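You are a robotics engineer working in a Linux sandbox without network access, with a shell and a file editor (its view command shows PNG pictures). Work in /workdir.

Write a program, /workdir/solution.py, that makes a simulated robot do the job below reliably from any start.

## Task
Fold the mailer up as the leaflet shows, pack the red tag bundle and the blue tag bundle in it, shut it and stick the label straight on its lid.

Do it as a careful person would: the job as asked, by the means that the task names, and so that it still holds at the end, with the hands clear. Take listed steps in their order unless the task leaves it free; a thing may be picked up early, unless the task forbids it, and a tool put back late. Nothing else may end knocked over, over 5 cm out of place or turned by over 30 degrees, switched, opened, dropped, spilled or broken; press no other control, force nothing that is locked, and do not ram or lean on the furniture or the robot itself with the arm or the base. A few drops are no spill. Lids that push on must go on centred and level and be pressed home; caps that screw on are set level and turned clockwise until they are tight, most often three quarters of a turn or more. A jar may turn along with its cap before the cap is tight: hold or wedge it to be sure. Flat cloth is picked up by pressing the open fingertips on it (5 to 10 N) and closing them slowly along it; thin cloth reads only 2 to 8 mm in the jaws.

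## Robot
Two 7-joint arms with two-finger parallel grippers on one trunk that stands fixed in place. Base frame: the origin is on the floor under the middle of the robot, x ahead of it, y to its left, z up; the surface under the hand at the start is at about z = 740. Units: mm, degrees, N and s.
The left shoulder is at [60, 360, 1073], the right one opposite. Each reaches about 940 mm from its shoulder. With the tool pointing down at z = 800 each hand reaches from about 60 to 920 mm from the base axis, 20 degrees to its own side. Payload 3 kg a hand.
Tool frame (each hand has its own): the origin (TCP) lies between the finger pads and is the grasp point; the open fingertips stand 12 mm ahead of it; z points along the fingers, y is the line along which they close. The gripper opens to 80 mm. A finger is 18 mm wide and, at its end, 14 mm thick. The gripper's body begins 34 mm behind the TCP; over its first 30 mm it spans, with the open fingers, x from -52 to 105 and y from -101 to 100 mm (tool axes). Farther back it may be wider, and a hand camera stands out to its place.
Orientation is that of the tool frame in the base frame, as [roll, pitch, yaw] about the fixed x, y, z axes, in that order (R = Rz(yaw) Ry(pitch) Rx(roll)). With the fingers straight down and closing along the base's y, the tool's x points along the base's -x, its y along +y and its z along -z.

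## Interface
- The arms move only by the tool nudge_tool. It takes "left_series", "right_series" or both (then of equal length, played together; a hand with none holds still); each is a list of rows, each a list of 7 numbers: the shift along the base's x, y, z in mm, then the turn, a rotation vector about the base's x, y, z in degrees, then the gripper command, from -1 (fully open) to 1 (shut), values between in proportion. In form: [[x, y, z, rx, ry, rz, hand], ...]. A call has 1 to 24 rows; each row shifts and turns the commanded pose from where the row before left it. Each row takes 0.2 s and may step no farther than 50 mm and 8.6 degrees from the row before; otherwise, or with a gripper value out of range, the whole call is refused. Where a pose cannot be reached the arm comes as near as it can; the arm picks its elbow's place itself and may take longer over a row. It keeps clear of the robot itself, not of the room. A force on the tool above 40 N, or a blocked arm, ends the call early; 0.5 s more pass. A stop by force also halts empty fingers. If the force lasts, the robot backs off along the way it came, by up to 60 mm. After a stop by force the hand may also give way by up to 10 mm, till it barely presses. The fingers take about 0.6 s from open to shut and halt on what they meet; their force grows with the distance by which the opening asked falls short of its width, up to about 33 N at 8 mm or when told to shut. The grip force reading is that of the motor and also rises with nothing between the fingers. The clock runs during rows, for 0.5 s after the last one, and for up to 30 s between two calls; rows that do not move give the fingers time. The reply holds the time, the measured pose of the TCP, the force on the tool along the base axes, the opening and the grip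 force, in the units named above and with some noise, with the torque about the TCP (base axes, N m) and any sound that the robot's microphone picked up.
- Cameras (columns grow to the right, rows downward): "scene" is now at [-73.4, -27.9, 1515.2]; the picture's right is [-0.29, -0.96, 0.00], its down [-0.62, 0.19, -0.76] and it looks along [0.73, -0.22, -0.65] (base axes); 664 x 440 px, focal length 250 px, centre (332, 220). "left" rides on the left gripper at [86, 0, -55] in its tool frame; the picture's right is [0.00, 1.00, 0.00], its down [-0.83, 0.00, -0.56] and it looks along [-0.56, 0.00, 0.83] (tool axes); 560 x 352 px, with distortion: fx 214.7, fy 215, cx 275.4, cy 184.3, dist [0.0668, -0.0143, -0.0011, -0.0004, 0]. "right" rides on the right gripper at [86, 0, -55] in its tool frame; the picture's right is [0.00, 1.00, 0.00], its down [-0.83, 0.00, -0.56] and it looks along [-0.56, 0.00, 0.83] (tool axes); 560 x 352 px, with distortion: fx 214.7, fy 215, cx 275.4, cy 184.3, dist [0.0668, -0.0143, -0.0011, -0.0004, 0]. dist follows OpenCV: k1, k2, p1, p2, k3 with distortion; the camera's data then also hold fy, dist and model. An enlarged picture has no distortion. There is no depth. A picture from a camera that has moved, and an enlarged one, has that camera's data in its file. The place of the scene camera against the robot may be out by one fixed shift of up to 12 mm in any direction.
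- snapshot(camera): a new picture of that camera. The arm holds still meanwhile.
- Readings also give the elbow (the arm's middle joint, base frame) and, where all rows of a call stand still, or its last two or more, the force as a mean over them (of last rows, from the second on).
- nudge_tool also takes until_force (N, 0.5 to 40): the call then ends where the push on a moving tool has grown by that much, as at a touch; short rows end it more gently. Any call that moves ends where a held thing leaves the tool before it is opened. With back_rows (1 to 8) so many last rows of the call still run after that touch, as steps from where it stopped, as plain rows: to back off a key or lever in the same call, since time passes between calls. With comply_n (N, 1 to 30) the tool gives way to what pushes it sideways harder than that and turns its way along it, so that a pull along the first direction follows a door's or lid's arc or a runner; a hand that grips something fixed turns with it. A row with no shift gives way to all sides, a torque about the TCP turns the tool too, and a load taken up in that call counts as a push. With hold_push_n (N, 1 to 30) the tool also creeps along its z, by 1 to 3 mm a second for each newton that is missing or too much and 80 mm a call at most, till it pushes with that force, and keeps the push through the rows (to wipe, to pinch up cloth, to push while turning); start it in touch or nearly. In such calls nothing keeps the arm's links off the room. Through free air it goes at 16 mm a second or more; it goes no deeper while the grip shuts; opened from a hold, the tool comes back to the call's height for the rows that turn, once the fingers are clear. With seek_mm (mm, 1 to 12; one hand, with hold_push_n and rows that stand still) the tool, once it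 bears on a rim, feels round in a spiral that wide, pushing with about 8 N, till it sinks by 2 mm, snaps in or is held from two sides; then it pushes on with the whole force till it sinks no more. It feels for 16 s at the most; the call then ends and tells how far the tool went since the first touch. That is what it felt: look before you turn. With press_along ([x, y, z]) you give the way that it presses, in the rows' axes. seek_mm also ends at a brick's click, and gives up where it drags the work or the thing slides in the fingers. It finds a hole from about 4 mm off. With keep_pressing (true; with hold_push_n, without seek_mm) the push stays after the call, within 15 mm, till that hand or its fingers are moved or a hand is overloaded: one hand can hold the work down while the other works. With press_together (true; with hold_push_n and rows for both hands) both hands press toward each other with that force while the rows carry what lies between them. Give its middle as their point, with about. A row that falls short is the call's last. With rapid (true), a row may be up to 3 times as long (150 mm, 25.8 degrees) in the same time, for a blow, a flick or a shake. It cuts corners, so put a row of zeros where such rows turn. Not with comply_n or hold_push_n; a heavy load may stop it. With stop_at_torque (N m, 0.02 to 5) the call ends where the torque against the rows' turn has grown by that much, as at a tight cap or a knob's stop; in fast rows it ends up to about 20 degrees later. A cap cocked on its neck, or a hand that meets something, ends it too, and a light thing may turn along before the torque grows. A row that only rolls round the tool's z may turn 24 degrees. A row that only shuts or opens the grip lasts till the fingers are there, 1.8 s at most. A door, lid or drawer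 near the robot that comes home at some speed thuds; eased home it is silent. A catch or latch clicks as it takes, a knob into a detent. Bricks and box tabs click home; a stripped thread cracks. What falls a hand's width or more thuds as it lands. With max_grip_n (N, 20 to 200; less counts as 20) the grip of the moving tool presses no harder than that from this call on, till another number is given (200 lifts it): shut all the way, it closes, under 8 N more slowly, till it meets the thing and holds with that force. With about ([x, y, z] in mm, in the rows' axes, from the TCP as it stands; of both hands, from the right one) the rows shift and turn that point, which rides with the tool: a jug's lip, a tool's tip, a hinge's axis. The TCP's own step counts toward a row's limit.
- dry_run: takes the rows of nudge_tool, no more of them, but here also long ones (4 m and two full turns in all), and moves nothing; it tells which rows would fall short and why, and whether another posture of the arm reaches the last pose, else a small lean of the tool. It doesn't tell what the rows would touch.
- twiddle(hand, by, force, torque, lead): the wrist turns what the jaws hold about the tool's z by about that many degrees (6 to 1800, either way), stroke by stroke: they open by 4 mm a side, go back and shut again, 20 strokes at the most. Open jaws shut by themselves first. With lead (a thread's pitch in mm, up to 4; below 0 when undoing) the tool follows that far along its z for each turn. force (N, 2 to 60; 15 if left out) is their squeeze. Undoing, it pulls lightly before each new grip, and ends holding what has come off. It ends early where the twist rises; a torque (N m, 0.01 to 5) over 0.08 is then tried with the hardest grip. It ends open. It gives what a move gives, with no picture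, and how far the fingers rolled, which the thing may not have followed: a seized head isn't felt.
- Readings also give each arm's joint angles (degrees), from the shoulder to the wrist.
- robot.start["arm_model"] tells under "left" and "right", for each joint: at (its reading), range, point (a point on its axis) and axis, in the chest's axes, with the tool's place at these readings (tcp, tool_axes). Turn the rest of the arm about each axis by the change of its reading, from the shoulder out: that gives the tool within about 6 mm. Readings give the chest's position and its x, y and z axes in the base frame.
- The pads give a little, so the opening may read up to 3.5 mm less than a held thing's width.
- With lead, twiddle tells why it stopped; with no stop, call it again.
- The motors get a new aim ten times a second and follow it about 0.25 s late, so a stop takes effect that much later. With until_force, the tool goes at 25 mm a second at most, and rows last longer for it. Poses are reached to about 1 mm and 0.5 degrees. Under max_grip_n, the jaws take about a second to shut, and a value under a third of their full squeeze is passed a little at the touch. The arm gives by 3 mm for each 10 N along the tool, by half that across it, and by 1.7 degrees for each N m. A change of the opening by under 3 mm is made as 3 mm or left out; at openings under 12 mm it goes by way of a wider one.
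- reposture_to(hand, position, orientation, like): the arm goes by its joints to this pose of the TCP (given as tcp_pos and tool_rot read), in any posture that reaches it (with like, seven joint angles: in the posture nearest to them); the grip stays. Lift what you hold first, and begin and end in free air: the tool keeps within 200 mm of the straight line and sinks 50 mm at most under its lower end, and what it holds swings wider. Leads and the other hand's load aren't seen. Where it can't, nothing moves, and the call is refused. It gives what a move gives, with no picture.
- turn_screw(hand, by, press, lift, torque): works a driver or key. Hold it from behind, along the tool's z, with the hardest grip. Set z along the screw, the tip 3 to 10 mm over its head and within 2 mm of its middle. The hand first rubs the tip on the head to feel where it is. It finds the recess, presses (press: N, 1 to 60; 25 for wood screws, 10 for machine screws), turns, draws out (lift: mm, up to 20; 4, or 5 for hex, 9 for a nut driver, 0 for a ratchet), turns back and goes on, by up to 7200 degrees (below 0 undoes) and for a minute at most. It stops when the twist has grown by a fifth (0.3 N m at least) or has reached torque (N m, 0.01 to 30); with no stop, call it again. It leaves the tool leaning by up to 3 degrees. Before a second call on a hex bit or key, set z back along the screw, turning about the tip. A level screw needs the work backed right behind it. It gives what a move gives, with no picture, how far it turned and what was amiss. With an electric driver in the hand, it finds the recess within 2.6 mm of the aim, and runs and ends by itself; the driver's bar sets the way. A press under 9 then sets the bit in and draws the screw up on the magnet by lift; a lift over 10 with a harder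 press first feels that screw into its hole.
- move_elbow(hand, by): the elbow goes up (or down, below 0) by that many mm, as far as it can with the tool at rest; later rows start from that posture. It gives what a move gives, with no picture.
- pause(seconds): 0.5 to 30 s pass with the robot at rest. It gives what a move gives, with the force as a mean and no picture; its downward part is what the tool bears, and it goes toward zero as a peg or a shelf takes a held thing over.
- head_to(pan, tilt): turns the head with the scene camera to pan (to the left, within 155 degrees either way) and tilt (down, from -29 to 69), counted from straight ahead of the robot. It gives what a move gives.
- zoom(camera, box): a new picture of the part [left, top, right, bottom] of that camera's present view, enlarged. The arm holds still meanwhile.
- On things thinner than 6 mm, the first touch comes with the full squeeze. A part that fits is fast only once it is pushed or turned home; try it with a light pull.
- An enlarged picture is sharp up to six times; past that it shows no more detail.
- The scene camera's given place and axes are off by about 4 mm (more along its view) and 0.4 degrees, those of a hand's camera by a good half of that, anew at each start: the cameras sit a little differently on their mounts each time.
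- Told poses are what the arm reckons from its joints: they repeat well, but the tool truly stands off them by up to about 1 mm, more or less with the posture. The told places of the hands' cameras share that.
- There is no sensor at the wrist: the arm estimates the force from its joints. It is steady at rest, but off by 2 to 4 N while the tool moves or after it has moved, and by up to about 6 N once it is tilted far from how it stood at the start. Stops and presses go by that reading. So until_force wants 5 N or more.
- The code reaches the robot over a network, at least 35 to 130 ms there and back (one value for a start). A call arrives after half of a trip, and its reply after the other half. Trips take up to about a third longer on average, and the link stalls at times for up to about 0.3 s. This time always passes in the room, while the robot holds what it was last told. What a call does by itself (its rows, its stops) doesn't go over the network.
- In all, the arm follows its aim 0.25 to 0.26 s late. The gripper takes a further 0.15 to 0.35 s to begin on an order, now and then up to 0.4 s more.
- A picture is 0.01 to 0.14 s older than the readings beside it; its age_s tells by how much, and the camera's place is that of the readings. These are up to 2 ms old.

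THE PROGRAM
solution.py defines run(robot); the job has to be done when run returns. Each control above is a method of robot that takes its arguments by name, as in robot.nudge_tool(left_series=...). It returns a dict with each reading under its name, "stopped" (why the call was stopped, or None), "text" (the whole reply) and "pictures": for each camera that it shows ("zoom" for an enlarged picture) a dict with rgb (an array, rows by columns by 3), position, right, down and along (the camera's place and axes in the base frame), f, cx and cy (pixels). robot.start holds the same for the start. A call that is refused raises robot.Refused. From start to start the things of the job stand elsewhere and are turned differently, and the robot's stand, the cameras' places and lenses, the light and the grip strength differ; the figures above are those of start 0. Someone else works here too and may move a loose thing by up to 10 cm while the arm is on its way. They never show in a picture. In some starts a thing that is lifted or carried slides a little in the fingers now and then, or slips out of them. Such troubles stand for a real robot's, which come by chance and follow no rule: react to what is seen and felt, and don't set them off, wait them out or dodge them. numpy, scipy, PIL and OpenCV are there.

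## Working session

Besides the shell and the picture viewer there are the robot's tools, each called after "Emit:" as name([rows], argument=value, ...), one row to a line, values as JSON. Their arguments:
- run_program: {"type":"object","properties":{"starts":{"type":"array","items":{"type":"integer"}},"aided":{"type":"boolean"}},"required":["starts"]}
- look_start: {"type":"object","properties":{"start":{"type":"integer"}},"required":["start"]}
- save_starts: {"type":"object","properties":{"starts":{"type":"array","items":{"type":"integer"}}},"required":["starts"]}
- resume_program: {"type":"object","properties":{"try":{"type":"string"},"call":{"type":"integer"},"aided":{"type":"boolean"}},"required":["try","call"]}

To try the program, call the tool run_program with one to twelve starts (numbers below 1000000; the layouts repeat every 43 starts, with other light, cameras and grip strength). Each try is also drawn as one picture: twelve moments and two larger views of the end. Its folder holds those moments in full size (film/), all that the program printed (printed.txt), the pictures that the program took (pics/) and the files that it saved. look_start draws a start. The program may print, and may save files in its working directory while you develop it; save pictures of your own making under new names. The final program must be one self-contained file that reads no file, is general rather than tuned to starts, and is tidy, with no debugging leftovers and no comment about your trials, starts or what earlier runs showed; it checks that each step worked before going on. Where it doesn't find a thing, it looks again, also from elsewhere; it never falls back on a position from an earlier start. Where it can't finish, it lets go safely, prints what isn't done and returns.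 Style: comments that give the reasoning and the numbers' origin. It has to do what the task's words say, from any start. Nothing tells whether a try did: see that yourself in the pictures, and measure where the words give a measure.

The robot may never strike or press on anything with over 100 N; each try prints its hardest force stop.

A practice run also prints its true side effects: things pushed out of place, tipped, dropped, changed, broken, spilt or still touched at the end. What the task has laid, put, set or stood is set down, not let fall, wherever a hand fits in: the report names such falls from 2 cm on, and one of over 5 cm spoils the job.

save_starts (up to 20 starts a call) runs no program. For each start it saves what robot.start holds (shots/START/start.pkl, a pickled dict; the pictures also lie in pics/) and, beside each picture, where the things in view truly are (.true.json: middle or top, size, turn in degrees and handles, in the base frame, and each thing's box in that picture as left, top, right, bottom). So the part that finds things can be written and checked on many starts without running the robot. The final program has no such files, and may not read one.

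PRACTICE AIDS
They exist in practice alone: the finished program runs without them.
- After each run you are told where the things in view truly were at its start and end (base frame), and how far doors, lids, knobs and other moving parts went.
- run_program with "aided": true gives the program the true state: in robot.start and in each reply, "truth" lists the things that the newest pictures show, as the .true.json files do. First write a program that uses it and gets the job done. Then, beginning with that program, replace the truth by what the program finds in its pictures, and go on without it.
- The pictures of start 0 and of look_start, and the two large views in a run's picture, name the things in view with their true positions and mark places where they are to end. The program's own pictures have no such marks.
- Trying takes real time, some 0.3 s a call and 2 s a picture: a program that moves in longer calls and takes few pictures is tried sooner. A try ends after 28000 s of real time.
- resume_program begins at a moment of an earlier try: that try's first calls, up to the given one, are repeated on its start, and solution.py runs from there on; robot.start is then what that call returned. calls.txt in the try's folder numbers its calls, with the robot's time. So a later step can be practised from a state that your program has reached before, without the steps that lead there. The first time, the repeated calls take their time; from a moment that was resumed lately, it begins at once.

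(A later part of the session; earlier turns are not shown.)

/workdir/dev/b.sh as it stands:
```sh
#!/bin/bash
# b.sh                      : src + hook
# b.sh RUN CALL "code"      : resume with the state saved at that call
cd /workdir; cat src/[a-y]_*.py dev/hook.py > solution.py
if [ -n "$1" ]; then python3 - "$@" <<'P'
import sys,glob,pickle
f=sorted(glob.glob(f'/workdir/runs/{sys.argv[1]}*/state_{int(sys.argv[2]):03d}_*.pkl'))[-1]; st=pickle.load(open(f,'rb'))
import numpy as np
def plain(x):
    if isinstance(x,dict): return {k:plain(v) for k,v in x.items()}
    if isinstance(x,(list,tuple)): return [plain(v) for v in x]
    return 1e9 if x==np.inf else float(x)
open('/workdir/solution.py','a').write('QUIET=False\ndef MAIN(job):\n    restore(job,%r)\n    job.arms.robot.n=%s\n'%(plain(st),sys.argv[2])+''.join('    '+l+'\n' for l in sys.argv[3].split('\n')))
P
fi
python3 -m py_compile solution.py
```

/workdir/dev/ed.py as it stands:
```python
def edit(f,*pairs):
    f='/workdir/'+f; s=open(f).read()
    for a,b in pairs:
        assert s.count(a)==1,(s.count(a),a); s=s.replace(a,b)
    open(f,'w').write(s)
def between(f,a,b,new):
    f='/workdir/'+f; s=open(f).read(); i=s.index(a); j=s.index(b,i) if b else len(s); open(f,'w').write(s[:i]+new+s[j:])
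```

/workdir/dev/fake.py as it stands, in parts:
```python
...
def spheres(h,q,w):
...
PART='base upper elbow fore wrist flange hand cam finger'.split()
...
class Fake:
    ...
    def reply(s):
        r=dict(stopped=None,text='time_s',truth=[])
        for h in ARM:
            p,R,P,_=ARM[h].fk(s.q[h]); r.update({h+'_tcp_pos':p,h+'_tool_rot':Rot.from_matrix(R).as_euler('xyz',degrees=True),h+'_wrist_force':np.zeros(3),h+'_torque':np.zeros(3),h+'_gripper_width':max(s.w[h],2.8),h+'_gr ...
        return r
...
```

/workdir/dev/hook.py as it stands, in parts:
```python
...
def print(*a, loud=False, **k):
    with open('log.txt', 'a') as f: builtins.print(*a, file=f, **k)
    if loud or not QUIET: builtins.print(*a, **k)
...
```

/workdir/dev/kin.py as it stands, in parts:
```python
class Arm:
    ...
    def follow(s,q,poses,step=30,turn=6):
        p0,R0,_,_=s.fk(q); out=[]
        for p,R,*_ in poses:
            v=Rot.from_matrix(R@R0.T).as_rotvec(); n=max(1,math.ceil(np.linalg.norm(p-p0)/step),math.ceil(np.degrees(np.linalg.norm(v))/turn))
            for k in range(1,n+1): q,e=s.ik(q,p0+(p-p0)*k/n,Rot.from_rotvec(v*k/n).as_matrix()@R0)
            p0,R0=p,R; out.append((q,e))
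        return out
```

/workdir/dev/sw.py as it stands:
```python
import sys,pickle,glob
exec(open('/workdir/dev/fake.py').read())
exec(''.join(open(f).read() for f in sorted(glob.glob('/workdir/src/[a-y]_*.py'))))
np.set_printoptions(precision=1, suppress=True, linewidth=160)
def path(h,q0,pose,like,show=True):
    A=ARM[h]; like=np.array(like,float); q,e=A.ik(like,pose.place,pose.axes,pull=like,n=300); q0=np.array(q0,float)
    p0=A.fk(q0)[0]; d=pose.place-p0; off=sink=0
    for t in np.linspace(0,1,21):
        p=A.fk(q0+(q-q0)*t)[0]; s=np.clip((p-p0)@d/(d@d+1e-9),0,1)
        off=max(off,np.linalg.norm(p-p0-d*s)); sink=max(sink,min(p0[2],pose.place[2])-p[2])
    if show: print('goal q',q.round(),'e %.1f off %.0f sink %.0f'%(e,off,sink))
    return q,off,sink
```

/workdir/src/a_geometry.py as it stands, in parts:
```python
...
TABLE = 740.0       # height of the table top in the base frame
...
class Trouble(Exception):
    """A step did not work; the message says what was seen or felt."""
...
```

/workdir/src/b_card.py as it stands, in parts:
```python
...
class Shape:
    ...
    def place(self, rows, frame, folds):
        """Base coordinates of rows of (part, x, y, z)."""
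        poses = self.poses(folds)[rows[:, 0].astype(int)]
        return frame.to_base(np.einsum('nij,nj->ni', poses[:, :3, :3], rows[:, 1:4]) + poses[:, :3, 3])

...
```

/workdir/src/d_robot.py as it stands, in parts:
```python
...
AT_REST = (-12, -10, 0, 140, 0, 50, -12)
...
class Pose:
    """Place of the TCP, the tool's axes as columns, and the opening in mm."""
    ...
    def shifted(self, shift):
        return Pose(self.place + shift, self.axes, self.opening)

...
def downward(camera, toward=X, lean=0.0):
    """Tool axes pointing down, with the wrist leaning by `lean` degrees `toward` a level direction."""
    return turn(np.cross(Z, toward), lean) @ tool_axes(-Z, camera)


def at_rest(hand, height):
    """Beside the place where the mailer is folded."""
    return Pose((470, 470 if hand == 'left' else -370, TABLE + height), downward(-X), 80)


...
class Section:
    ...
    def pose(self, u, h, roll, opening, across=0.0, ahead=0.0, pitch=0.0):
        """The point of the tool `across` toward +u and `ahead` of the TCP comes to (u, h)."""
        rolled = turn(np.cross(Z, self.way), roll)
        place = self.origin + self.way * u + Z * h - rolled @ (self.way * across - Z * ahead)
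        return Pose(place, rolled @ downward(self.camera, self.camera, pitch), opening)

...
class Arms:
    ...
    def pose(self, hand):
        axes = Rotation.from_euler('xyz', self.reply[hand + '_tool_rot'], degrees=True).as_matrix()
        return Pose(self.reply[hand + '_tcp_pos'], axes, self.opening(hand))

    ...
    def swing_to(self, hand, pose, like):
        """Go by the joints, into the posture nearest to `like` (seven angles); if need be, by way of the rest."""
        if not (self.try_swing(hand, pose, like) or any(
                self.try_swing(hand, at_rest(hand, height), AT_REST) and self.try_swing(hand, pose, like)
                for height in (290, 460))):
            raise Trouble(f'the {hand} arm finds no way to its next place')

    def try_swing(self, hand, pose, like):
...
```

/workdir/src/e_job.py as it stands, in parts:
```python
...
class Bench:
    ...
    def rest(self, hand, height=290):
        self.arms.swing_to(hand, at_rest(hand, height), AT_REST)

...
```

```bash
cd /workdir; cat > /tmp/t2.py <<'P'
exec(open('/workdir/dev/sw.py').read())
R=pickle.load(open('/workdir/dev/after_take.pkl','rb'))
def selfgap(q,w=0):
    a=spheres('right',q,w); lo=a[a[:,4]<=1]; hi=a[a[:,4]>=4]
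    d=np.linalg.norm(lo[:,None,:3]-hi[None,:,:3],axis=2)-lo[:,3,None]-hi[None,:,3]; i,j=np.unravel_index(d.argmin(),d.shape)
    return round(d.min()),PART[int(lo[i,4])]+'/'+PART[int(hi[j,4])]
A=ARM['right']
for k in (6,27,42,14,39,30):
    q0,p,ax=R[k]
    if k==6: q0=np.array([-71,-24,55,166,-154,18,46.])
    shown = Pose((430, -130, TABLE + 200), downward(-X, -Y, 40), 0)
    q,_,_=path('right',q0,shown,AT_REST,False)
    print(k,q0.round(),q.round(),[selfgap(q0+(q-q0)*t)[0] for t in np.linspace(0,1,9)],selfgap(q0))
    print('  wrist',A.fk(q0)[2][4],'elbow',A.fk(q0)[2][3], 'z',ax[:,2], 'x',ax[:,0])
    for nm,goal in (('up',Pose(p+60*Z,downward(ax[:,0]),0)),('up2',Pose(p+(60,40,60),downward(ax[:,0]),0)),('shown',shown)):
        v=Rotation.from_matrix(goal.axes@ax.T).as_rotvec()
        o=A.follow(q0,[(p+(goal.place-p)*t,Rotation.from_rotvec(v*t).as_matrix()@ax) for t in (.25,.5,.75,1)])
        print('  ',nm,*['%s e%.0f g%d'%(str(q.round().astype(int).tolist()).replace(' ',''),e,selfgap(q)[0]) for q,e in o])
P
python3 /tmp/t2.py
```

```text
6 [ -71.  -24.   55.  166. -154.   18.   46.] [ 10.  -8.  15. 153.  71.  41. -34.] [54, 101, 105, 117, 141, 171, 179, 167, 163] (54, 'base/flange')
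  wrist [ 306.3 -432.6 1099.2] elbow [  96.1 -257.3 1381. ] z [ 0.5 -0.6 -0.6] x [-0.1 -0.8  0.6]
   up [-77,-22,53,157,-153,-1,42] e0 g97 [-93,-21,63,149,-151,-19,39] e0 g148 [-113,-17,80,138,-158,-33,48] e6 g168 [-144,-12,111,128,-164,-33,57] e101 g220
   up2 [-81,-23,58,156,-148,-2,39] e0 g110 [-101,-26,73,146,-141,-22,35] e0 g169 [-122,-18,97,132,-160,-33,58] e18 g200 [-156,-15,132,120,-164,-33,67] e119 g243
   shown [-90,-52,76,154,-119,-32,50] e0 g139 [-105,-22,106,133,-159,-33,119] e57 g206 [-118,-23,117,128,-136,-33,119] e158 g232 [-144,-19,148,131,-115,-33,119] e166 g235
27 [  28.  -21.  -58.  166. -149.   33.    2.] [ 10.  -8.  15. 153.  71.  41. -34.] [74, 103, 105, 118, 143, 172, 178, 167, 163] (74, 'base/flange')
  wrist [ 285.4 -485.3 1088.6] elbow [  27.9 -455.7 1383.6] z [ 0.6 -0.5 -0.6] x [ 0.  -0.8  0.6]
   up [18,-20,-51,162,-123,18,-20] e0 g114 [10,-22,-44,165,-77,17,-62] e0 g93 [20,-29,-49,162,-48,34,-83] e0 g123 [28,-30,-53,154,-32,49,-91] e0 g175
   up2 [21,-18,-51,161,-121,19,-19] e0 g123 [18,-18,-46,161,-75,18,-57] e0 g114 [31,-22,-51,157,-43,32,-79] e0 g156 [41,-20,-58,147,-24,46,-89] e0 g219
   shown [31,-23,-43,167,-85,33,-14] e0 g83 [48,-23,-45,162,-38,38,-16] e0 g131 [67,-22,-56,158,-2,34,-12] e0 g176 [96,-29,-74,158,32,18,-9] e0 g157
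42 [ 16.  -9.  -0. 162. -67.  59.   8.] [ 10.  -8.  15. 153.  71.  41. -34.] [110, 125, 143, 151, 157, 170, 167, 163, 163] (110, 'base/wrist')
  wrist [ 326.6 -284.  1092.4] elbow [  89.6 -351.7 1398.2] z [ 0.1 -0.8 -0.6] x [-0.5 -0.6  0.6]
   up [14,-17,-6,164,-58,51,-3] e0 g104 [15,-23,-12,165,-46,46,-16] e0 g105 [17,-28,-20,165,-33,45,-28] e0 g115 [20,-32,-29,164,-21,47,-38] e0 g131
   up2 [15,-14,-5,161,-56,51,-3] e0 g121 [16,-17,-10,160,-43,46,-15] e0 g138 [19,-18,-16,157,-27,43,-27] e0 g162 [23,-19,-23,154,-11,43,-38] e0 g191
   shown [19,-11,-3,157,-37,53,0] e0 g156 [24,-12,-7,155,-8,47,-7] e0 g191 [31,-11,-11,154,26,41,-16] e0 g181 [39,-8,-15,153,68,37,-33] e0 g162
14 [-12.  -5.  -0. 158. -99.  42.   5.] [ 10.  -8.  15. 153.  71.  41. -34.] [134, 138, 149, 165, 184, 193, 180, 169, 163] (134, 'base/wrist')
  wrist [ 357.6 -424.9 1090.3] elbow [ 115.1 -372.1 1394.7] z [ 0.3 -0.7 -0.6] x [-0.4 -0.7  0.6]
   up [-14,-9,-4,157,-81,31,-13] e0 g136 [-12,-12,-9,158,-54,28,-38] e0 g144 [-6,-14,-15,155,-27,33,-60] e0 g174 [-1,-14,-22,150,-7,43,-74] e0 g216
   up2 [-13,-7,-3,155,-79,32,-14] e0 g148 [-11,-8,-5,153,-51,30,-36] e0 g169 [-6,-8,-9,149,-23,34,-57] e0 g211 [-3,-6,-12,142,-2,43,-71] e0 g260
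   shown [-4,-10,3,157,-50,40,-12] e0 g148 [5,-11,2,154,-9,43,-20] e0 g192 [14,-10,1,153,27,42,-24] e0 g184 [23,-8,1,153,69,39,-34] e0 g162
39 [ -62.    2.   41.  150. -116.   34.    5.] [ 10.  -8.  15. 153.  71.  41. -34.] [181, 174, 175, 184, 198, 210, 193, 176, 163] (181, 'base/wrist')
  wrist [ 384.5 -482.5 1090.8] elbow [ 141.4 -396.8 1387.2] z [ 0.4 -0.7 -0.6] x [-0.3 -0.7  0.6]
   up [-65,-2,39,149,-92,21,-17] e0 g182 [-62,-5,36,151,-48,17,-56] e0 g182 [-54,-6,30,148,-12,28,-84] e0 g225 [-52,-5,27,141,3,44,-95] e0 g269
   up2 [-63,0,40,147,-90,23,-18] e0 g191 [-62,-1,40,147,-50,21,-51] e0 g205 [-59,-1,41,142,-17,31,-75] e0 g254 [-59,3,41,133,-3,45,-84] e0 g301
   shown [-53,-9,45,155,-51,28,-22] e0 g159 [-34,-12,40,153,0,39,-35] e0 g202 [-23,-11,37,152,35,45,-34] e0 g188 [-14,-10,38,152,74,44,-36] e0 g164
30 [ -0.  -5.   3. 158. -98.  42.   5.] [ 10.  -8.  15. 153.  71.  41. -34.] [129, 134, 146, 162, 182, 191, 179, 168, 163] (129, 'base/wrist')
  wrist [ 359.7 -343.3 1090.4] elbow [ 112.5 -355.2 1395.4] z [ 0.5 -0.6 -0.6] x [-0.2 -0.8  0.6]
   up [-2,-10,-1,158,-81,31,-13] e0 g131 [0,-13,-6,158,-53,28,-38] e0 g139 [7,-15,-13,156,-26,33,-60] e0 g169 [12,-15,-19,151,-7,43,-74] e0 g212
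   up2 [-1,-7,1,156,-79,32,-14] e0 g146 [1,-8,-3,153,-50,29,-37] e0 g170 [5,-7,-6,148,-22,34,-59] e0 g215 [8,-5,-9,141,-1,44,-73] e0 g268
   shown [5,-8,4,156,-52,38,-10] e0 g154 [12,-9,2,153,-10,39,-20] e0 g199 [19,-9,-1,152,28,40,-25] e0 g190 [26,-8,-2,153,69,39,-33] e0 g162
```

```bash
cd /workdir; dev/b.sh 208_start135 352 "
a=job.arms
def tr(name,pose,like,go=False):
    o=Rotation.from_matrix(pose.axes).as_euler('xyz',degrees=True).tolist()
    try:
        r=a.robot.r.reposture_to(hand='right',position=pose.place.tolist(),orientation=o,**({} if like is None else dict(like=list(map(float,like)))))
        a.reply=r; a.sync('right'); print(name,'OK',np.round(r['right_joint angles']),np.round(r['right_elbow']),r['stopped']); return True
    except a.robot.Refused as e: print(name,'refused',str(e)[:100])
p=a.pose('right'); q=np.array(a.reply['right_joint angles'])
shown = Pose((430, -130, TABLE + 200), downward(-X, -Y, 40), 0)
tr('same',p.raised(10),q)
tr('shown',shown,AT_REST)
tr('out',p.shifted((60,0,20)),(-20,0,0,150,-130,30,10))
tr('shown',shown,AT_REST) or tr('rest',at_rest('right',290),AT_REST)
"
```

```text
(no output)
```

Emit:
resume_program(try="runs/208_start135", call=352, aided=true)

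```text
start 135: the program ran to its end; ended at 714 s after 4 calls; force stops 0; side effects: order label is still touched; picture: runs/210_start135/film.png
truly, at the start (base frame, mm): mailer middle [514.0, -87.0, 741.0], turned 114.0 degrees; red tag bundle middle [412.0, 218.0, 748.0], turned 177.0 degrees; mailer inside top [510.0, -89.0, 743.0], turned 114.0 degrees; blue tag bundle middle [592.0, 102.0, 748.0], turned 129.0 degrees; label middle [405.0, -515.0, 815.0], turned -73.0 degrees; label feeder middle [444.0, -503.0, 777.0], turned -73.0 degrees; mailer left inner wall middle [588.0, -251.0, 741.0], turned to 0.0 degrees (shut 90.0, open 0.0); mailer left wall top middle [575.0, -223.0, 741.0], turned to 0.0 degrees (shut 90.0, open 0.0); mailer left back ear middle [485.0, -219.0, 741.0], turned to 0.0 degrees (shut 90.0, open 0.0); mailer left outer wall middle [562.0, -194.0, 741.0], turned to -0.0 degrees (shut 90.0, open 0.0); mailer right inner wall middle [440.0, 77.0, 741.0], turned to 0.0 degrees (shut 90.0, open 0.0); mailer right wall top middle [453.0, 49.0, 741.0], turned to 0.0 degrees (shut 90.0, open 0.0); mailer right outer wall middle [466.0, 20.0, 741.0], turned to -0.0 degrees (shut 90.0, open 0.0); mailer right front ear middle [544.0, 45.0, 741.0], turned to -0.0 degrees (shut 90.0, open 0.0); mailer left lid wing middle [405.0, -243.0, 741.0], turned to 0.0 degrees (shut 90.0, open 0.0); mailer right back ear middle [396.0, -21.0, 741.0], turned to 0.0 degrees (shut 90.0, open 0.0)
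truly, at the end (base frame, mm): label middle [460.0, -111.0, 913.0], turned 147.0 degrees; mailer right wall top middle [537.0, -137.0, 799.0], turned to 90.2 degrees (shut 90.0, open 0.0); mailer right front ear middle [509.0, -127.0, 769.0], turned to 89.5 degrees (shut 90.0, open 0.0); mailer right lid wing middle [541.0, -130.0, 775.0], turned to 88.9 degrees (shut 90.0, open 0.0); mailer right outer wall middle [536.0, -140.0, 770.0], turned to 89.5 degrees (shut 90.0, open 0.0); mailer front wall middle [515.0, -39.0, 770.0], turned to 89.4 degrees (shut 90.0, open 0.0); mailer lid middle [567.0, -57.0, 796.0], turned to 91.5 degrees (shut 90.0, open 0.0); mailer tuck flap middle [518.0, -40.0, 769.0], turned to 88.0 degrees (shut 90.0, open 0.0); mailer back wall middle [617.0, -75.0, 770.0], turned to 91.0 degrees (shut 90.0, open 0.0); mailer left wall top middle [595.0, 23.0, 799.0], turned to 89.1 degrees (shut 90.0, open 0.0); hole punch middle [480.0, 570.0, 770.0], turned -90.0 degrees; hole punch middle [435.0, 570.0, 770.0], turned -90.0 degrees; mailer left lid wing middle [594.0, 15.0, 775.0], turned to 88.9 degrees (shut 90.0, open 0.0); hole punch middle [525.0, 570.0, 770.0], turned -90.0 degrees; stripper plate middle [490.0, 475.0, 756.0], turned 0.0 degrees; stop pin middle [570.0, 570.0, 788.0], turned -90.0 degrees
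truly, parts that move: mailer left inner wall turns from 90 (shut) to 0 (open) degrees: 0 at the start, 0 to 0 on the way, 0 at the end; mailer left wall top turns from 90 (shut) to 0 (open) degrees: 0 at the start, 0 to 89.1 on the way, 89.1 at the end; mailer left back ear turns from 90 (shut) to 0 (open) degrees: 0 at the start, 0 to 0 on the way, 0 at the end; mailer left outer wall turns from 90 (shut) to 0 (open) degrees: -0 at the start, -0 to 89.5 on the way, 89.5 at the end; mailer right inner wall turns from 90 (shut) to 0 (open) degrees: 0 at the start, 0 to 0 on the way, 0 at the end; mailer right wall top turns from 90 (shut) to 0 (open) degrees: 0 at the start, 0 to 90.2 on the way, 90.2 at the end; mailer right outer wall turns from 90 (shut) to 0 (open) degrees: -0 at the start, -0 to 89.5 on the way, 89.5 at the end; mailer right front ear turns from 90 (shut) to 0 (open) degrees: -0 at the start, -0 to 89.5 on the way, 89.5 at the end
same OK [ -66.  -25.   48.  166. -152.   17.   42.] [  83. -260. 1383.] None
shown OK [ 46.  -8. -21. 153.  66.  37. -32.] [ 102. -360. 1397.] None
out OK [ -25.  -12.    4.  160. -133.   26.   11.] [  77. -363. 1399.] None
shown OK [ 47.  -9. -22. 153.  67.  36. -33.] [ 102. -361. 1397.] None
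```

```bash
cd /workdir; python3 - <<'P'
exec(open('dev/ed.py').read())
edit('src/d_robot.py',('''        """Go by the joints, into the posture nearest to `like` (seven angles); if need be, by way of the rest."""
        if not (self.try_swing(hand, pose, like) or any(
                self.try_swing(hand, at_rest(hand, height), AT_REST) and self.try_swing(hand, pose, like)
                for height in (290, 460))):
''','''        """Go by the joints, into the posture nearest to `like` (seven angles)."""
        # Where the robot finds no way, short swings ease a cramped arm, and others lead by the resting place.
        here, angles = self.pose(hand), self.reply[hand + '_joint angles']
        stopovers = [(here.shifted(shift), angles) for shift in ((0, 0, 15), (30, 0, 40))]
        stopovers += [(at_rest(hand, height), AT_REST) for height in (290, 460)]
        if not (self.try_swing(hand, pose, like)
                or any(self.try_swing(hand, *stop) and self.try_swing(hand, pose, like) for stop in stopovers)):
'''))
P
dev/b.sh 208_start135 352 "go_on(job,'stick_label'); summary(job)"
```

```text
(no output)
```

Emit:
resume_program(try="runs/208_start135", call=352, aided=true)

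```text
start 135: the program ran to its end; ended at 699 s after 20 calls; force stops 0; side effects: order label is still touched; picture: runs/211_start135/film.png
truly, at the start (base frame, mm): mailer middle [514.0, -87.0, 741.0], turned 114.0 degrees; red tag bundle middle [412.0, 218.0, 748.0], turned 177.0 degrees; mailer inside top [510.0, -89.0, 743.0], turned 114.0 degrees; blue tag bundle middle [592.0, 102.0, 748.0], turned 129.0 degrees; label middle [405.0, -515.0, 815.0], turned -73.0 degrees; label feeder middle [444.0, -503.0, 777.0], turned -73.0 degrees; mailer left inner wall middle [588.0, -251.0, 741.0], turned to 0.0 degrees (shut 90.0, open 0.0); mailer left wall top middle [575.0, -223.0, 741.0], turned to 0.0 degrees (shut 90.0, open 0.0); mailer left back ear middle [485.0, -219.0, 741.0], turned to 0.0 degrees (shut 90.0, open 0.0); mailer left outer wall middle [562.0, -194.0, 741.0], turned to -0.0 degrees (shut 90.0, open 0.0); mailer right inner wall middle [440.0, 77.0, 741.0], turned to 0.0 degrees (shut 90.0, open 0.0); mailer right wall top middle [453.0, 49.0, 741.0], turned to 0.0 degrees (shut 90.0, open 0.0); mailer right outer wall middle [466.0, 20.0, 741.0], turned to -0.0 degrees (shut 90.0, open 0.0); mailer right front ear middle [544.0, 45.0, 741.0], turned to -0.0 degrees (shut 90.0, open 0.0); mailer left lid wing middle [405.0, -243.0, 741.0], turned to 0.0 degrees (shut 90.0, open 0.0); mailer right back ear middle [396.0, -21.0, 741.0], turned to 0.0 degrees (shut 90.0, open 0.0)
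truly, at the end (base frame, mm): label middle [428.0, -517.0, 908.0], turned -72.0 degrees; label feeder middle [444.0, -503.0, 777.0], turned -73.0 degrees; hole punch middle [480.0, 570.0, 770.0], turned -90.0 degrees; hole punch middle [435.0, 570.0, 770.0], turned -90.0 degrees; hole punch middle [525.0, 570.0, 770.0], turned -90.0 degrees; stripper plate middle [490.0, 475.0, 756.0], turned 0.0 degrees; stop pin middle [570.0, 570.0, 788.0], turned -90.0 degrees; head plate middle [490.0, 397.0, 758.0], turned 0.0 degrees; plate rest middle [490.0, 436.0, 746.0], turned -90.0 degrees; punch block middle [525.0, 570.0, 762.0], turned -90.0 degrees; stop pin middle [615.0, 570.0, 788.0], turned -90.0 degrees; punch base middle [526.0, 775.0, 801.0], turned -90.0 degrees; mailer right wall top middle [537.0, -137.0, 799.0], turned to 90.2 degrees (shut 90.0, open 0.0); mailer right outer wall middle [536.0, -140.0, 770.0], turned to 89.5 degrees (shut 90.0, open 0.0)
truly, parts that move: mailer left inner wall turns from 90 (shut) to 0 (open) degrees: 0 at the start, 0 to 0 on the way, 0 at the end; mailer left wall top turns from 90 (shut) to 0 (open) degrees: 0 at the start, 0 to 0 on the way, 0 at the end; mailer left back ear turns from 90 (shut) to 0 (open) degrees: 0 at the start, 0 to 0 on the way, 0 at the end; mailer left outer wall turns from 90 (shut) to 0 (open) degrees: -0 at the start, -0 to -0 on the way, -0 at the end; mailer right inner wall turns from 90 (shut) to 0 (open) degrees: 0 at the start, 0 to 0 on the way, 0 at the end; mailer right wall top turns from 90 (shut) to 0 (open) degrees: 0 at the start, 0 to 90.2 on the way, 90.2 at the end; mailer right outer wall turns from 90 (shut) to 0 (open) degrees: -0 at the start, -0 to 89.5 on the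 way, 89.5 at the end; mailer right front ear turns from 90 (shut) to 0 (open) degrees: -0 at the start, -0 to -0 on the way, -0 at the end
   refused 352 it found no way there; nothing moved
   refused 352 it found no way there; nothing moved
   refused 352 it found no way there; nothing moved
   refused 353 it found no way there; nothing moved
   refused 353 it found no way there; nothing moved
   refused 353 it found no way there; nothing moved
   refused 354 it found no way there; nothing moved
   refused 354 it found no way there; nothing moved
   refused 354 it found no way there; nothing moved
   refused 354 it found no way there; nothing moved
   refused 354 it found no way there; nothing moved
   refused 354 it found no way there; nothing moved
   refused 354 it found no way there; nothing moved
   refused 354 it found no way there; nothing moved
   refused 354 it found no way there; nothing moved
TROUBLE 354 the right arm finds no way to its next place [('go_on', 1878), ('stick_label', 1702), ('bring_label', 1688), ('sight_label', 1671), ('swing_to', 647)]
left [-463.6 -270.2  290.4] [0.9 0.8 0.2] 75.8 [-17. -19.   2. 145.   1.  53. -16.]
right [489.8   9.5 206.9] [-1.8  0.7  1. ] 0.4 [ -68.  -27.   49.  160. -148.   10.   38.]
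ROW=90 RWT=90
ROW=90 RWT=90
ROW=90 RWT=90
```

```bash
cd /workdir; dev/b.sh 208_start135 352 "
a=job.arms
p=a.pose('right'); q=np.array(a.reply['right_joint angles'])
def tr(name,pose,like,back=True):
    o=Rotation.from_matrix(pose.axes).as_euler('xyz',degrees=True).tolist()
    try:
        r=a.robot.r.reposture_to(hand='right',position=pose.place.tolist(),orientation=o,**({} if like is None else dict(like=list(map(float,like)))))
        a.reply=r; a.sync('right'); print(name,'OK',np.round(r['right_joint angles']).astype(int).tolist(),r['stopped'])
        if back: tr('   back',p,q,False)
        return True
    except a.robot.Refused as e: print(name,'refused',str(e)[:20])
shown = Pose((430, -130, TABLE + 200), downward(-X, -Y, 40), 0)
tr('1',shown,(10,-8,15,153,71,41,-34))
tr('2',shown,(-60,-8,80,153,71,41,-34))
tr('3',shown,None)
tr('4',p.shifted((60,0,20)),(-20,0,0,150,-130,30,10))
tr('5',Pose(p.place+(60,60,40),downward(-Y),0),(-12,-10,0,150,-60,45,0))
tr('6',Pose(p.place+(60,60,40),downward(-Y),0),AT_REST)
tr('7',Pose(p.place+(60,60,40),p.axes,0),AT_REST)
tr('8',Pose(p.place+(0,0,40),downward(-Y),0),AT_REST)
tr('9',shown,AT_REST)
"
```

```text
(no output)
```

Emit:
resume_program(try="runs/208_start135", call=352, aided=true)

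```text
start 135: the program ran to its end; ended at 726 s after 13 calls; force stops 0; side effects: order label is still touched; picture: runs/212_start135/film.png
truly, at the start (base frame, mm): mailer middle [514.0, -87.0, 741.0], turned 114.0 degrees; red tag bundle middle [412.0, 218.0, 748.0], turned 177.0 degrees; mailer inside top [510.0, -89.0, 743.0], turned 114.0 degrees; blue tag bundle middle [592.0, 102.0, 748.0], turned 129.0 degrees; label middle [405.0, -515.0, 815.0], turned -73.0 degrees; label feeder middle [444.0, -503.0, 777.0], turned -73.0 degrees; mailer left inner wall middle [588.0, -251.0, 741.0], turned to 0.0 degrees (shut 90.0, open 0.0); mailer left wall top middle [575.0, -223.0, 741.0], turned to 0.0 degrees (shut 90.0, open 0.0); mailer left back ear middle [485.0, -219.0, 741.0], turned to 0.0 degrees (shut 90.0, open 0.0); mailer left outer wall middle [562.0, -194.0, 741.0], turned to -0.0 degrees (shut 90.0, open 0.0); mailer right inner wall middle [440.0, 77.0, 741.0], turned to 0.0 degrees (shut 90.0, open 0.0); mailer right wall top middle [453.0, 49.0, 741.0], turned to 0.0 degrees (shut 90.0, open 0.0); mailer right outer wall middle [466.0, 20.0, 741.0], turned to -0.0 degrees (shut 90.0, open 0.0); mailer right front ear middle [544.0, 45.0, 741.0], turned to -0.0 degrees (shut 90.0, open 0.0); mailer left lid wing middle [405.0, -243.0, 741.0], turned to 0.0 degrees (shut 90.0, open 0.0); mailer right back ear middle [396.0, -21.0, 741.0], turned to 0.0 degrees (shut 90.0, open 0.0)
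truly, at the end (base frame, mm): label middle [397.0, -518.0, 868.0], turned -73.0 degrees; label feeder middle [444.0, -503.0, 777.0], turned -73.0 degrees; hole punch middle [480.0, 570.0, 770.0], turned -90.0 degrees; hole punch middle [435.0, 570.0, 770.0], turned -90.0 degrees; hole punch middle [525.0, 570.0, 770.0], turned -90.0 degrees; stripper plate middle [490.0, 475.0, 756.0], turned 0.0 degrees; stop pin middle [570.0, 570.0, 788.0], turned -90.0 degrees; head plate middle [490.0, 397.0, 758.0], turned 0.0 degrees; plate rest middle [490.0, 436.0, 746.0], turned -90.0 degrees; punch block middle [525.0, 570.0, 762.0], turned -90.0 degrees; stop pin middle [615.0, 570.0, 788.0], turned -90.0 degrees; punch base middle [526.0, 775.0, 801.0], turned -90.0 degrees; mailer right wall top middle [537.0, -137.0, 799.0], turned to 90.2 degrees (shut 90.0, open 0.0); mailer right outer wall middle [536.0, -140.0, 770.0], turned to 89.5 degrees (shut 90.0, open 0.0)
truly, parts that move: mailer left inner wall turns from 90 (shut) to 0 (open) degrees: 0 at the start, 0 to 0 on the way, 0 at the end; mailer left wall top turns from 90 (shut) to 0 (open) degrees: 0 at the start, 0 to 89.1 on the way, 89.1 at the end; mailer left back ear turns from 90 (shut) to 0 (open) degrees: 0 at the start, 0 to 0 on the way, 0 at the end; mailer left outer wall turns from 90 (shut) to 0 (open) degrees: -0 at the start, -0 to 89.5 on the way, 89.5 at the end; mailer right inner wall turns from 90 (shut) to 0 (open) degrees: 0 at the start, 0 to 0 on the way, 0 at the end; mailer right wall top turns from 90 (shut) to 0 (open) degrees: 0 at the start, 0 to 90.2 on the way, 90.2 at the end; mailer right outer wall turns from 90 (shut) to 0 (open) degrees: -0 at the start, -0 to 89.5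 on the way, 89.5 at the end; mailer right front ear turns from 90 (shut) to 0 (open) degrees: -0 at the start, -0 to -0 on the way, -0 at the end
1 refused it found no way ther
2 refused it found no way ther
3 refused it found no way ther
4 OK [-28, -12, 7, 160, -134, 26, 12] None
   back OK [-67, -22, 49, 166, -152, 19, 42] None
5 refused it found no way ther
6 OK [29, -21, -47, 155, -24, 42, -88] None
   back OK [-68, -22, 50, 166, -152, 19, 42] None
7 OK [-25, -19, 13, 165, -116, 26, 2] None
   back OK [-67, -22, 49, 166, -152, 20, 42] None
8 refused it found no way ther
9 OK [45, -8, -20, 153, 67, 36, -33] None
   back OK [-67, -22, 50, 166, -152, 20, 42] None
```

```bash
cd /workdir; python3 - <<'P'
exec(open('dev/ed.py').read())
between('src/d_robot.py','        # Where the robot finds no way, short','            raise Trouble(f\'the {hand} arm finds no way','''        # Where the robot finds no way, go by the resting place; a hand too near its shoulder goes outward first.
        stops = [at_rest(hand, height) for height in (290, 460)]
        stops += [self.pose(hand).shifted(shift) for shift in ((60, 0, 20), (60, 60, 40), (120, 60, 60))]
        if not (self.try_swing(hand, pose, like)
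                or any(self.try_swing(hand, stop, AT_REST) and self.try_swing(hand, pose, like) for stop in stops)):
''')
P
dev/b.sh 208_start135 352 "go_on(job,'stick_label'); summary(job)"
```

```text
(no output)
```

Emit:
resume_program(try="runs/208_start135", call=352, aided=true)

```text
start 135: the program ran to its end; ended at 766 s after 37 calls; force stops 0; side effects: none; picture: runs/213_start135/film.png
truly, at the start (base frame, mm): mailer middle [514.0, -87.0, 741.0], turned 114.0 degrees; red tag bundle middle [412.0, 218.0, 748.0], turned 177.0 degrees; mailer inside top [510.0, -89.0, 743.0], turned 114.0 degrees; blue tag bundle middle [592.0, 102.0, 748.0], turned 129.0 degrees; label middle [405.0, -515.0, 815.0], turned -73.0 degrees; label feeder middle [444.0, -503.0, 777.0], turned -73.0 degrees; mailer left inner wall middle [588.0, -251.0, 741.0], turned to 0.0 degrees (shut 90.0, open 0.0); mailer left wall top middle [575.0, -223.0, 741.0], turned to 0.0 degrees (shut 90.0, open 0.0); mailer left back ear middle [485.0, -219.0, 741.0], turned to 0.0 degrees (shut 90.0, open 0.0); mailer left outer wall middle [562.0, -194.0, 741.0], turned to -0.0 degrees (shut 90.0, open 0.0); mailer right inner wall middle [440.0, 77.0, 741.0], turned to 0.0 degrees (shut 90.0, open 0.0); mailer right wall top middle [453.0, 49.0, 741.0], turned to 0.0 degrees (shut 90.0, open 0.0); mailer right outer wall middle [466.0, 20.0, 741.0], turned to -0.0 degrees (shut 90.0, open 0.0); mailer right front ear middle [544.0, 45.0, 741.0], turned to -0.0 degrees (shut 90.0, open 0.0); mailer left lid wing middle [405.0, -243.0, 741.0], turned to 0.0 degrees (shut 90.0, open 0.0); mailer right back ear middle [396.0, -21.0, 741.0], turned to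 0.0 degrees (shut 90.0, open 0.0)
truly, at the end (base frame, mm): label middle [559.0, -75.0, 798.0], turned -110.0 degrees; stripper plate middle [490.0, 475.0, 756.0], turned 0.0 degrees; head plate middle [490.0, 397.0, 758.0], turned 0.0 degrees; label feeder middle [444.0, -503.0, 777.0], turned -73.0 degrees; plate rest middle [490.0, 436.0, 746.0], turned -90.0 degrees; punch block middle [525.0, 570.0, 762.0], turned -90.0 degrees; mailer right wall top middle [538.0, -137.0, 799.0], turned to 90.2 degrees (shut 90.0, open 0.0); mailer right outer wall middle [537.0, -140.0, 770.0], turned to 89.5 degrees (shut 90.0, open 0.0); mailer right lid wing middle [542.0, -130.0, 775.0], turned to 88.9 degrees (shut 90.0, open 0.0); mailer right inner wall middle [540.0, -133.0, 770.0], turned to 89.1 degrees (shut 90.0, open 0.0); mailer lid middle [568.0, -57.0, 796.0], turned to 91.5 degrees (shut 90.0, open 0.0); punch base middle [526.0, 775.0, 801.0], turned -90.0 degrees; mailer back wall middle [618.0, -75.0, 770.0], turned to 91.0 degrees (shut 90.0, open 0.0); mailer front wall middle [516.0, -38.0, 770.0], turned to 89.4 degrees (shut 90.0, open 0.0); mailer tuck flap middle [519.0, -39.0, 769.0], turned to 88.0 degrees (shut 90.0, open 0.0)
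truly, parts that move: mailer left inner wall turns from 90 (shut) to 0 (open) degrees: 0 at the start, 0 to 90.2 on the way, 90.2 at the end; mailer left wall top turns from 90 (shut) to 0 (open) degrees: 0 at the start, 0 to 89.1 on the way, 89.1 at the end; mailer left back ear turns from 90 (shut) to 0 (open) degrees: 0 at the start, 0 to 0 on the way, 0 at the end; mailer left outer wall turns from 90 (shut) to 0 (open) degrees: -0 at the start, -0 to 89.5 on the way, 89.5 at the end; mailer right inner wall turns from 90 (shut) to 0 (open) degrees: 0 at the start, 0 to 89.1 on the way, 89.1 at the end; mailer right wall top turns from 90 (shut) to 0 (open) degrees: 0 at the start, 0 to 90.2 on the way, 90.2 at the end; mailer right outer wall turns from 90 (shut) to 0 (open) degrees: -0 at the start, -0 to 89.5 on the way, 89.5 at the end; mailer right front ear turns from 90 (shut) to 0 (open) degrees: -0 at the start, -0 to 89.5 on the way, 89.5 at the end
   refused 352 it found no way there; nothing moved
   refused 352 it found no way there; nothing moved
   refused 352 it found no way there; nothing moved
   refused 352 it found no way there; nothing moved
   refused 352 it found no way there; nothing moved
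  357 measure l err None n295 b0.00  | BW=91 FW=89 LFE=90 LLW=89 LOW=90 LWT=89 L=92 RIW=89 ROW=90 RWT=90 TF=88
  358 sight_label (1.1, 1.0) turned 0.1 n52 [ 45.  -8. -21. 153.  67.  36. -32.] [ 102. -360. 1397.]
  361 unmoved r True
361 bring_label
369 stick_label
  372 measure r err None n166 b0.00  | BW=91 FW=89 LFE=90 LIW=90 LLW=89 LOW=90 LWT=89 L=91 RIW=89 RLW=89 ROW=90 RWT=90 TF=88
  382 measure r err None n164 b0.02  | BW=91 FW=89 LFE=90 LIW=90 LLW=89 LOW=90 LWT=89 L=92 RIW=89 RLW=89 ROW=90 RWT=90 TF=88
383 smooth_label
END lid 91.5 label 20.0,-2.4,-0.2 [796.0, 800.0]
```

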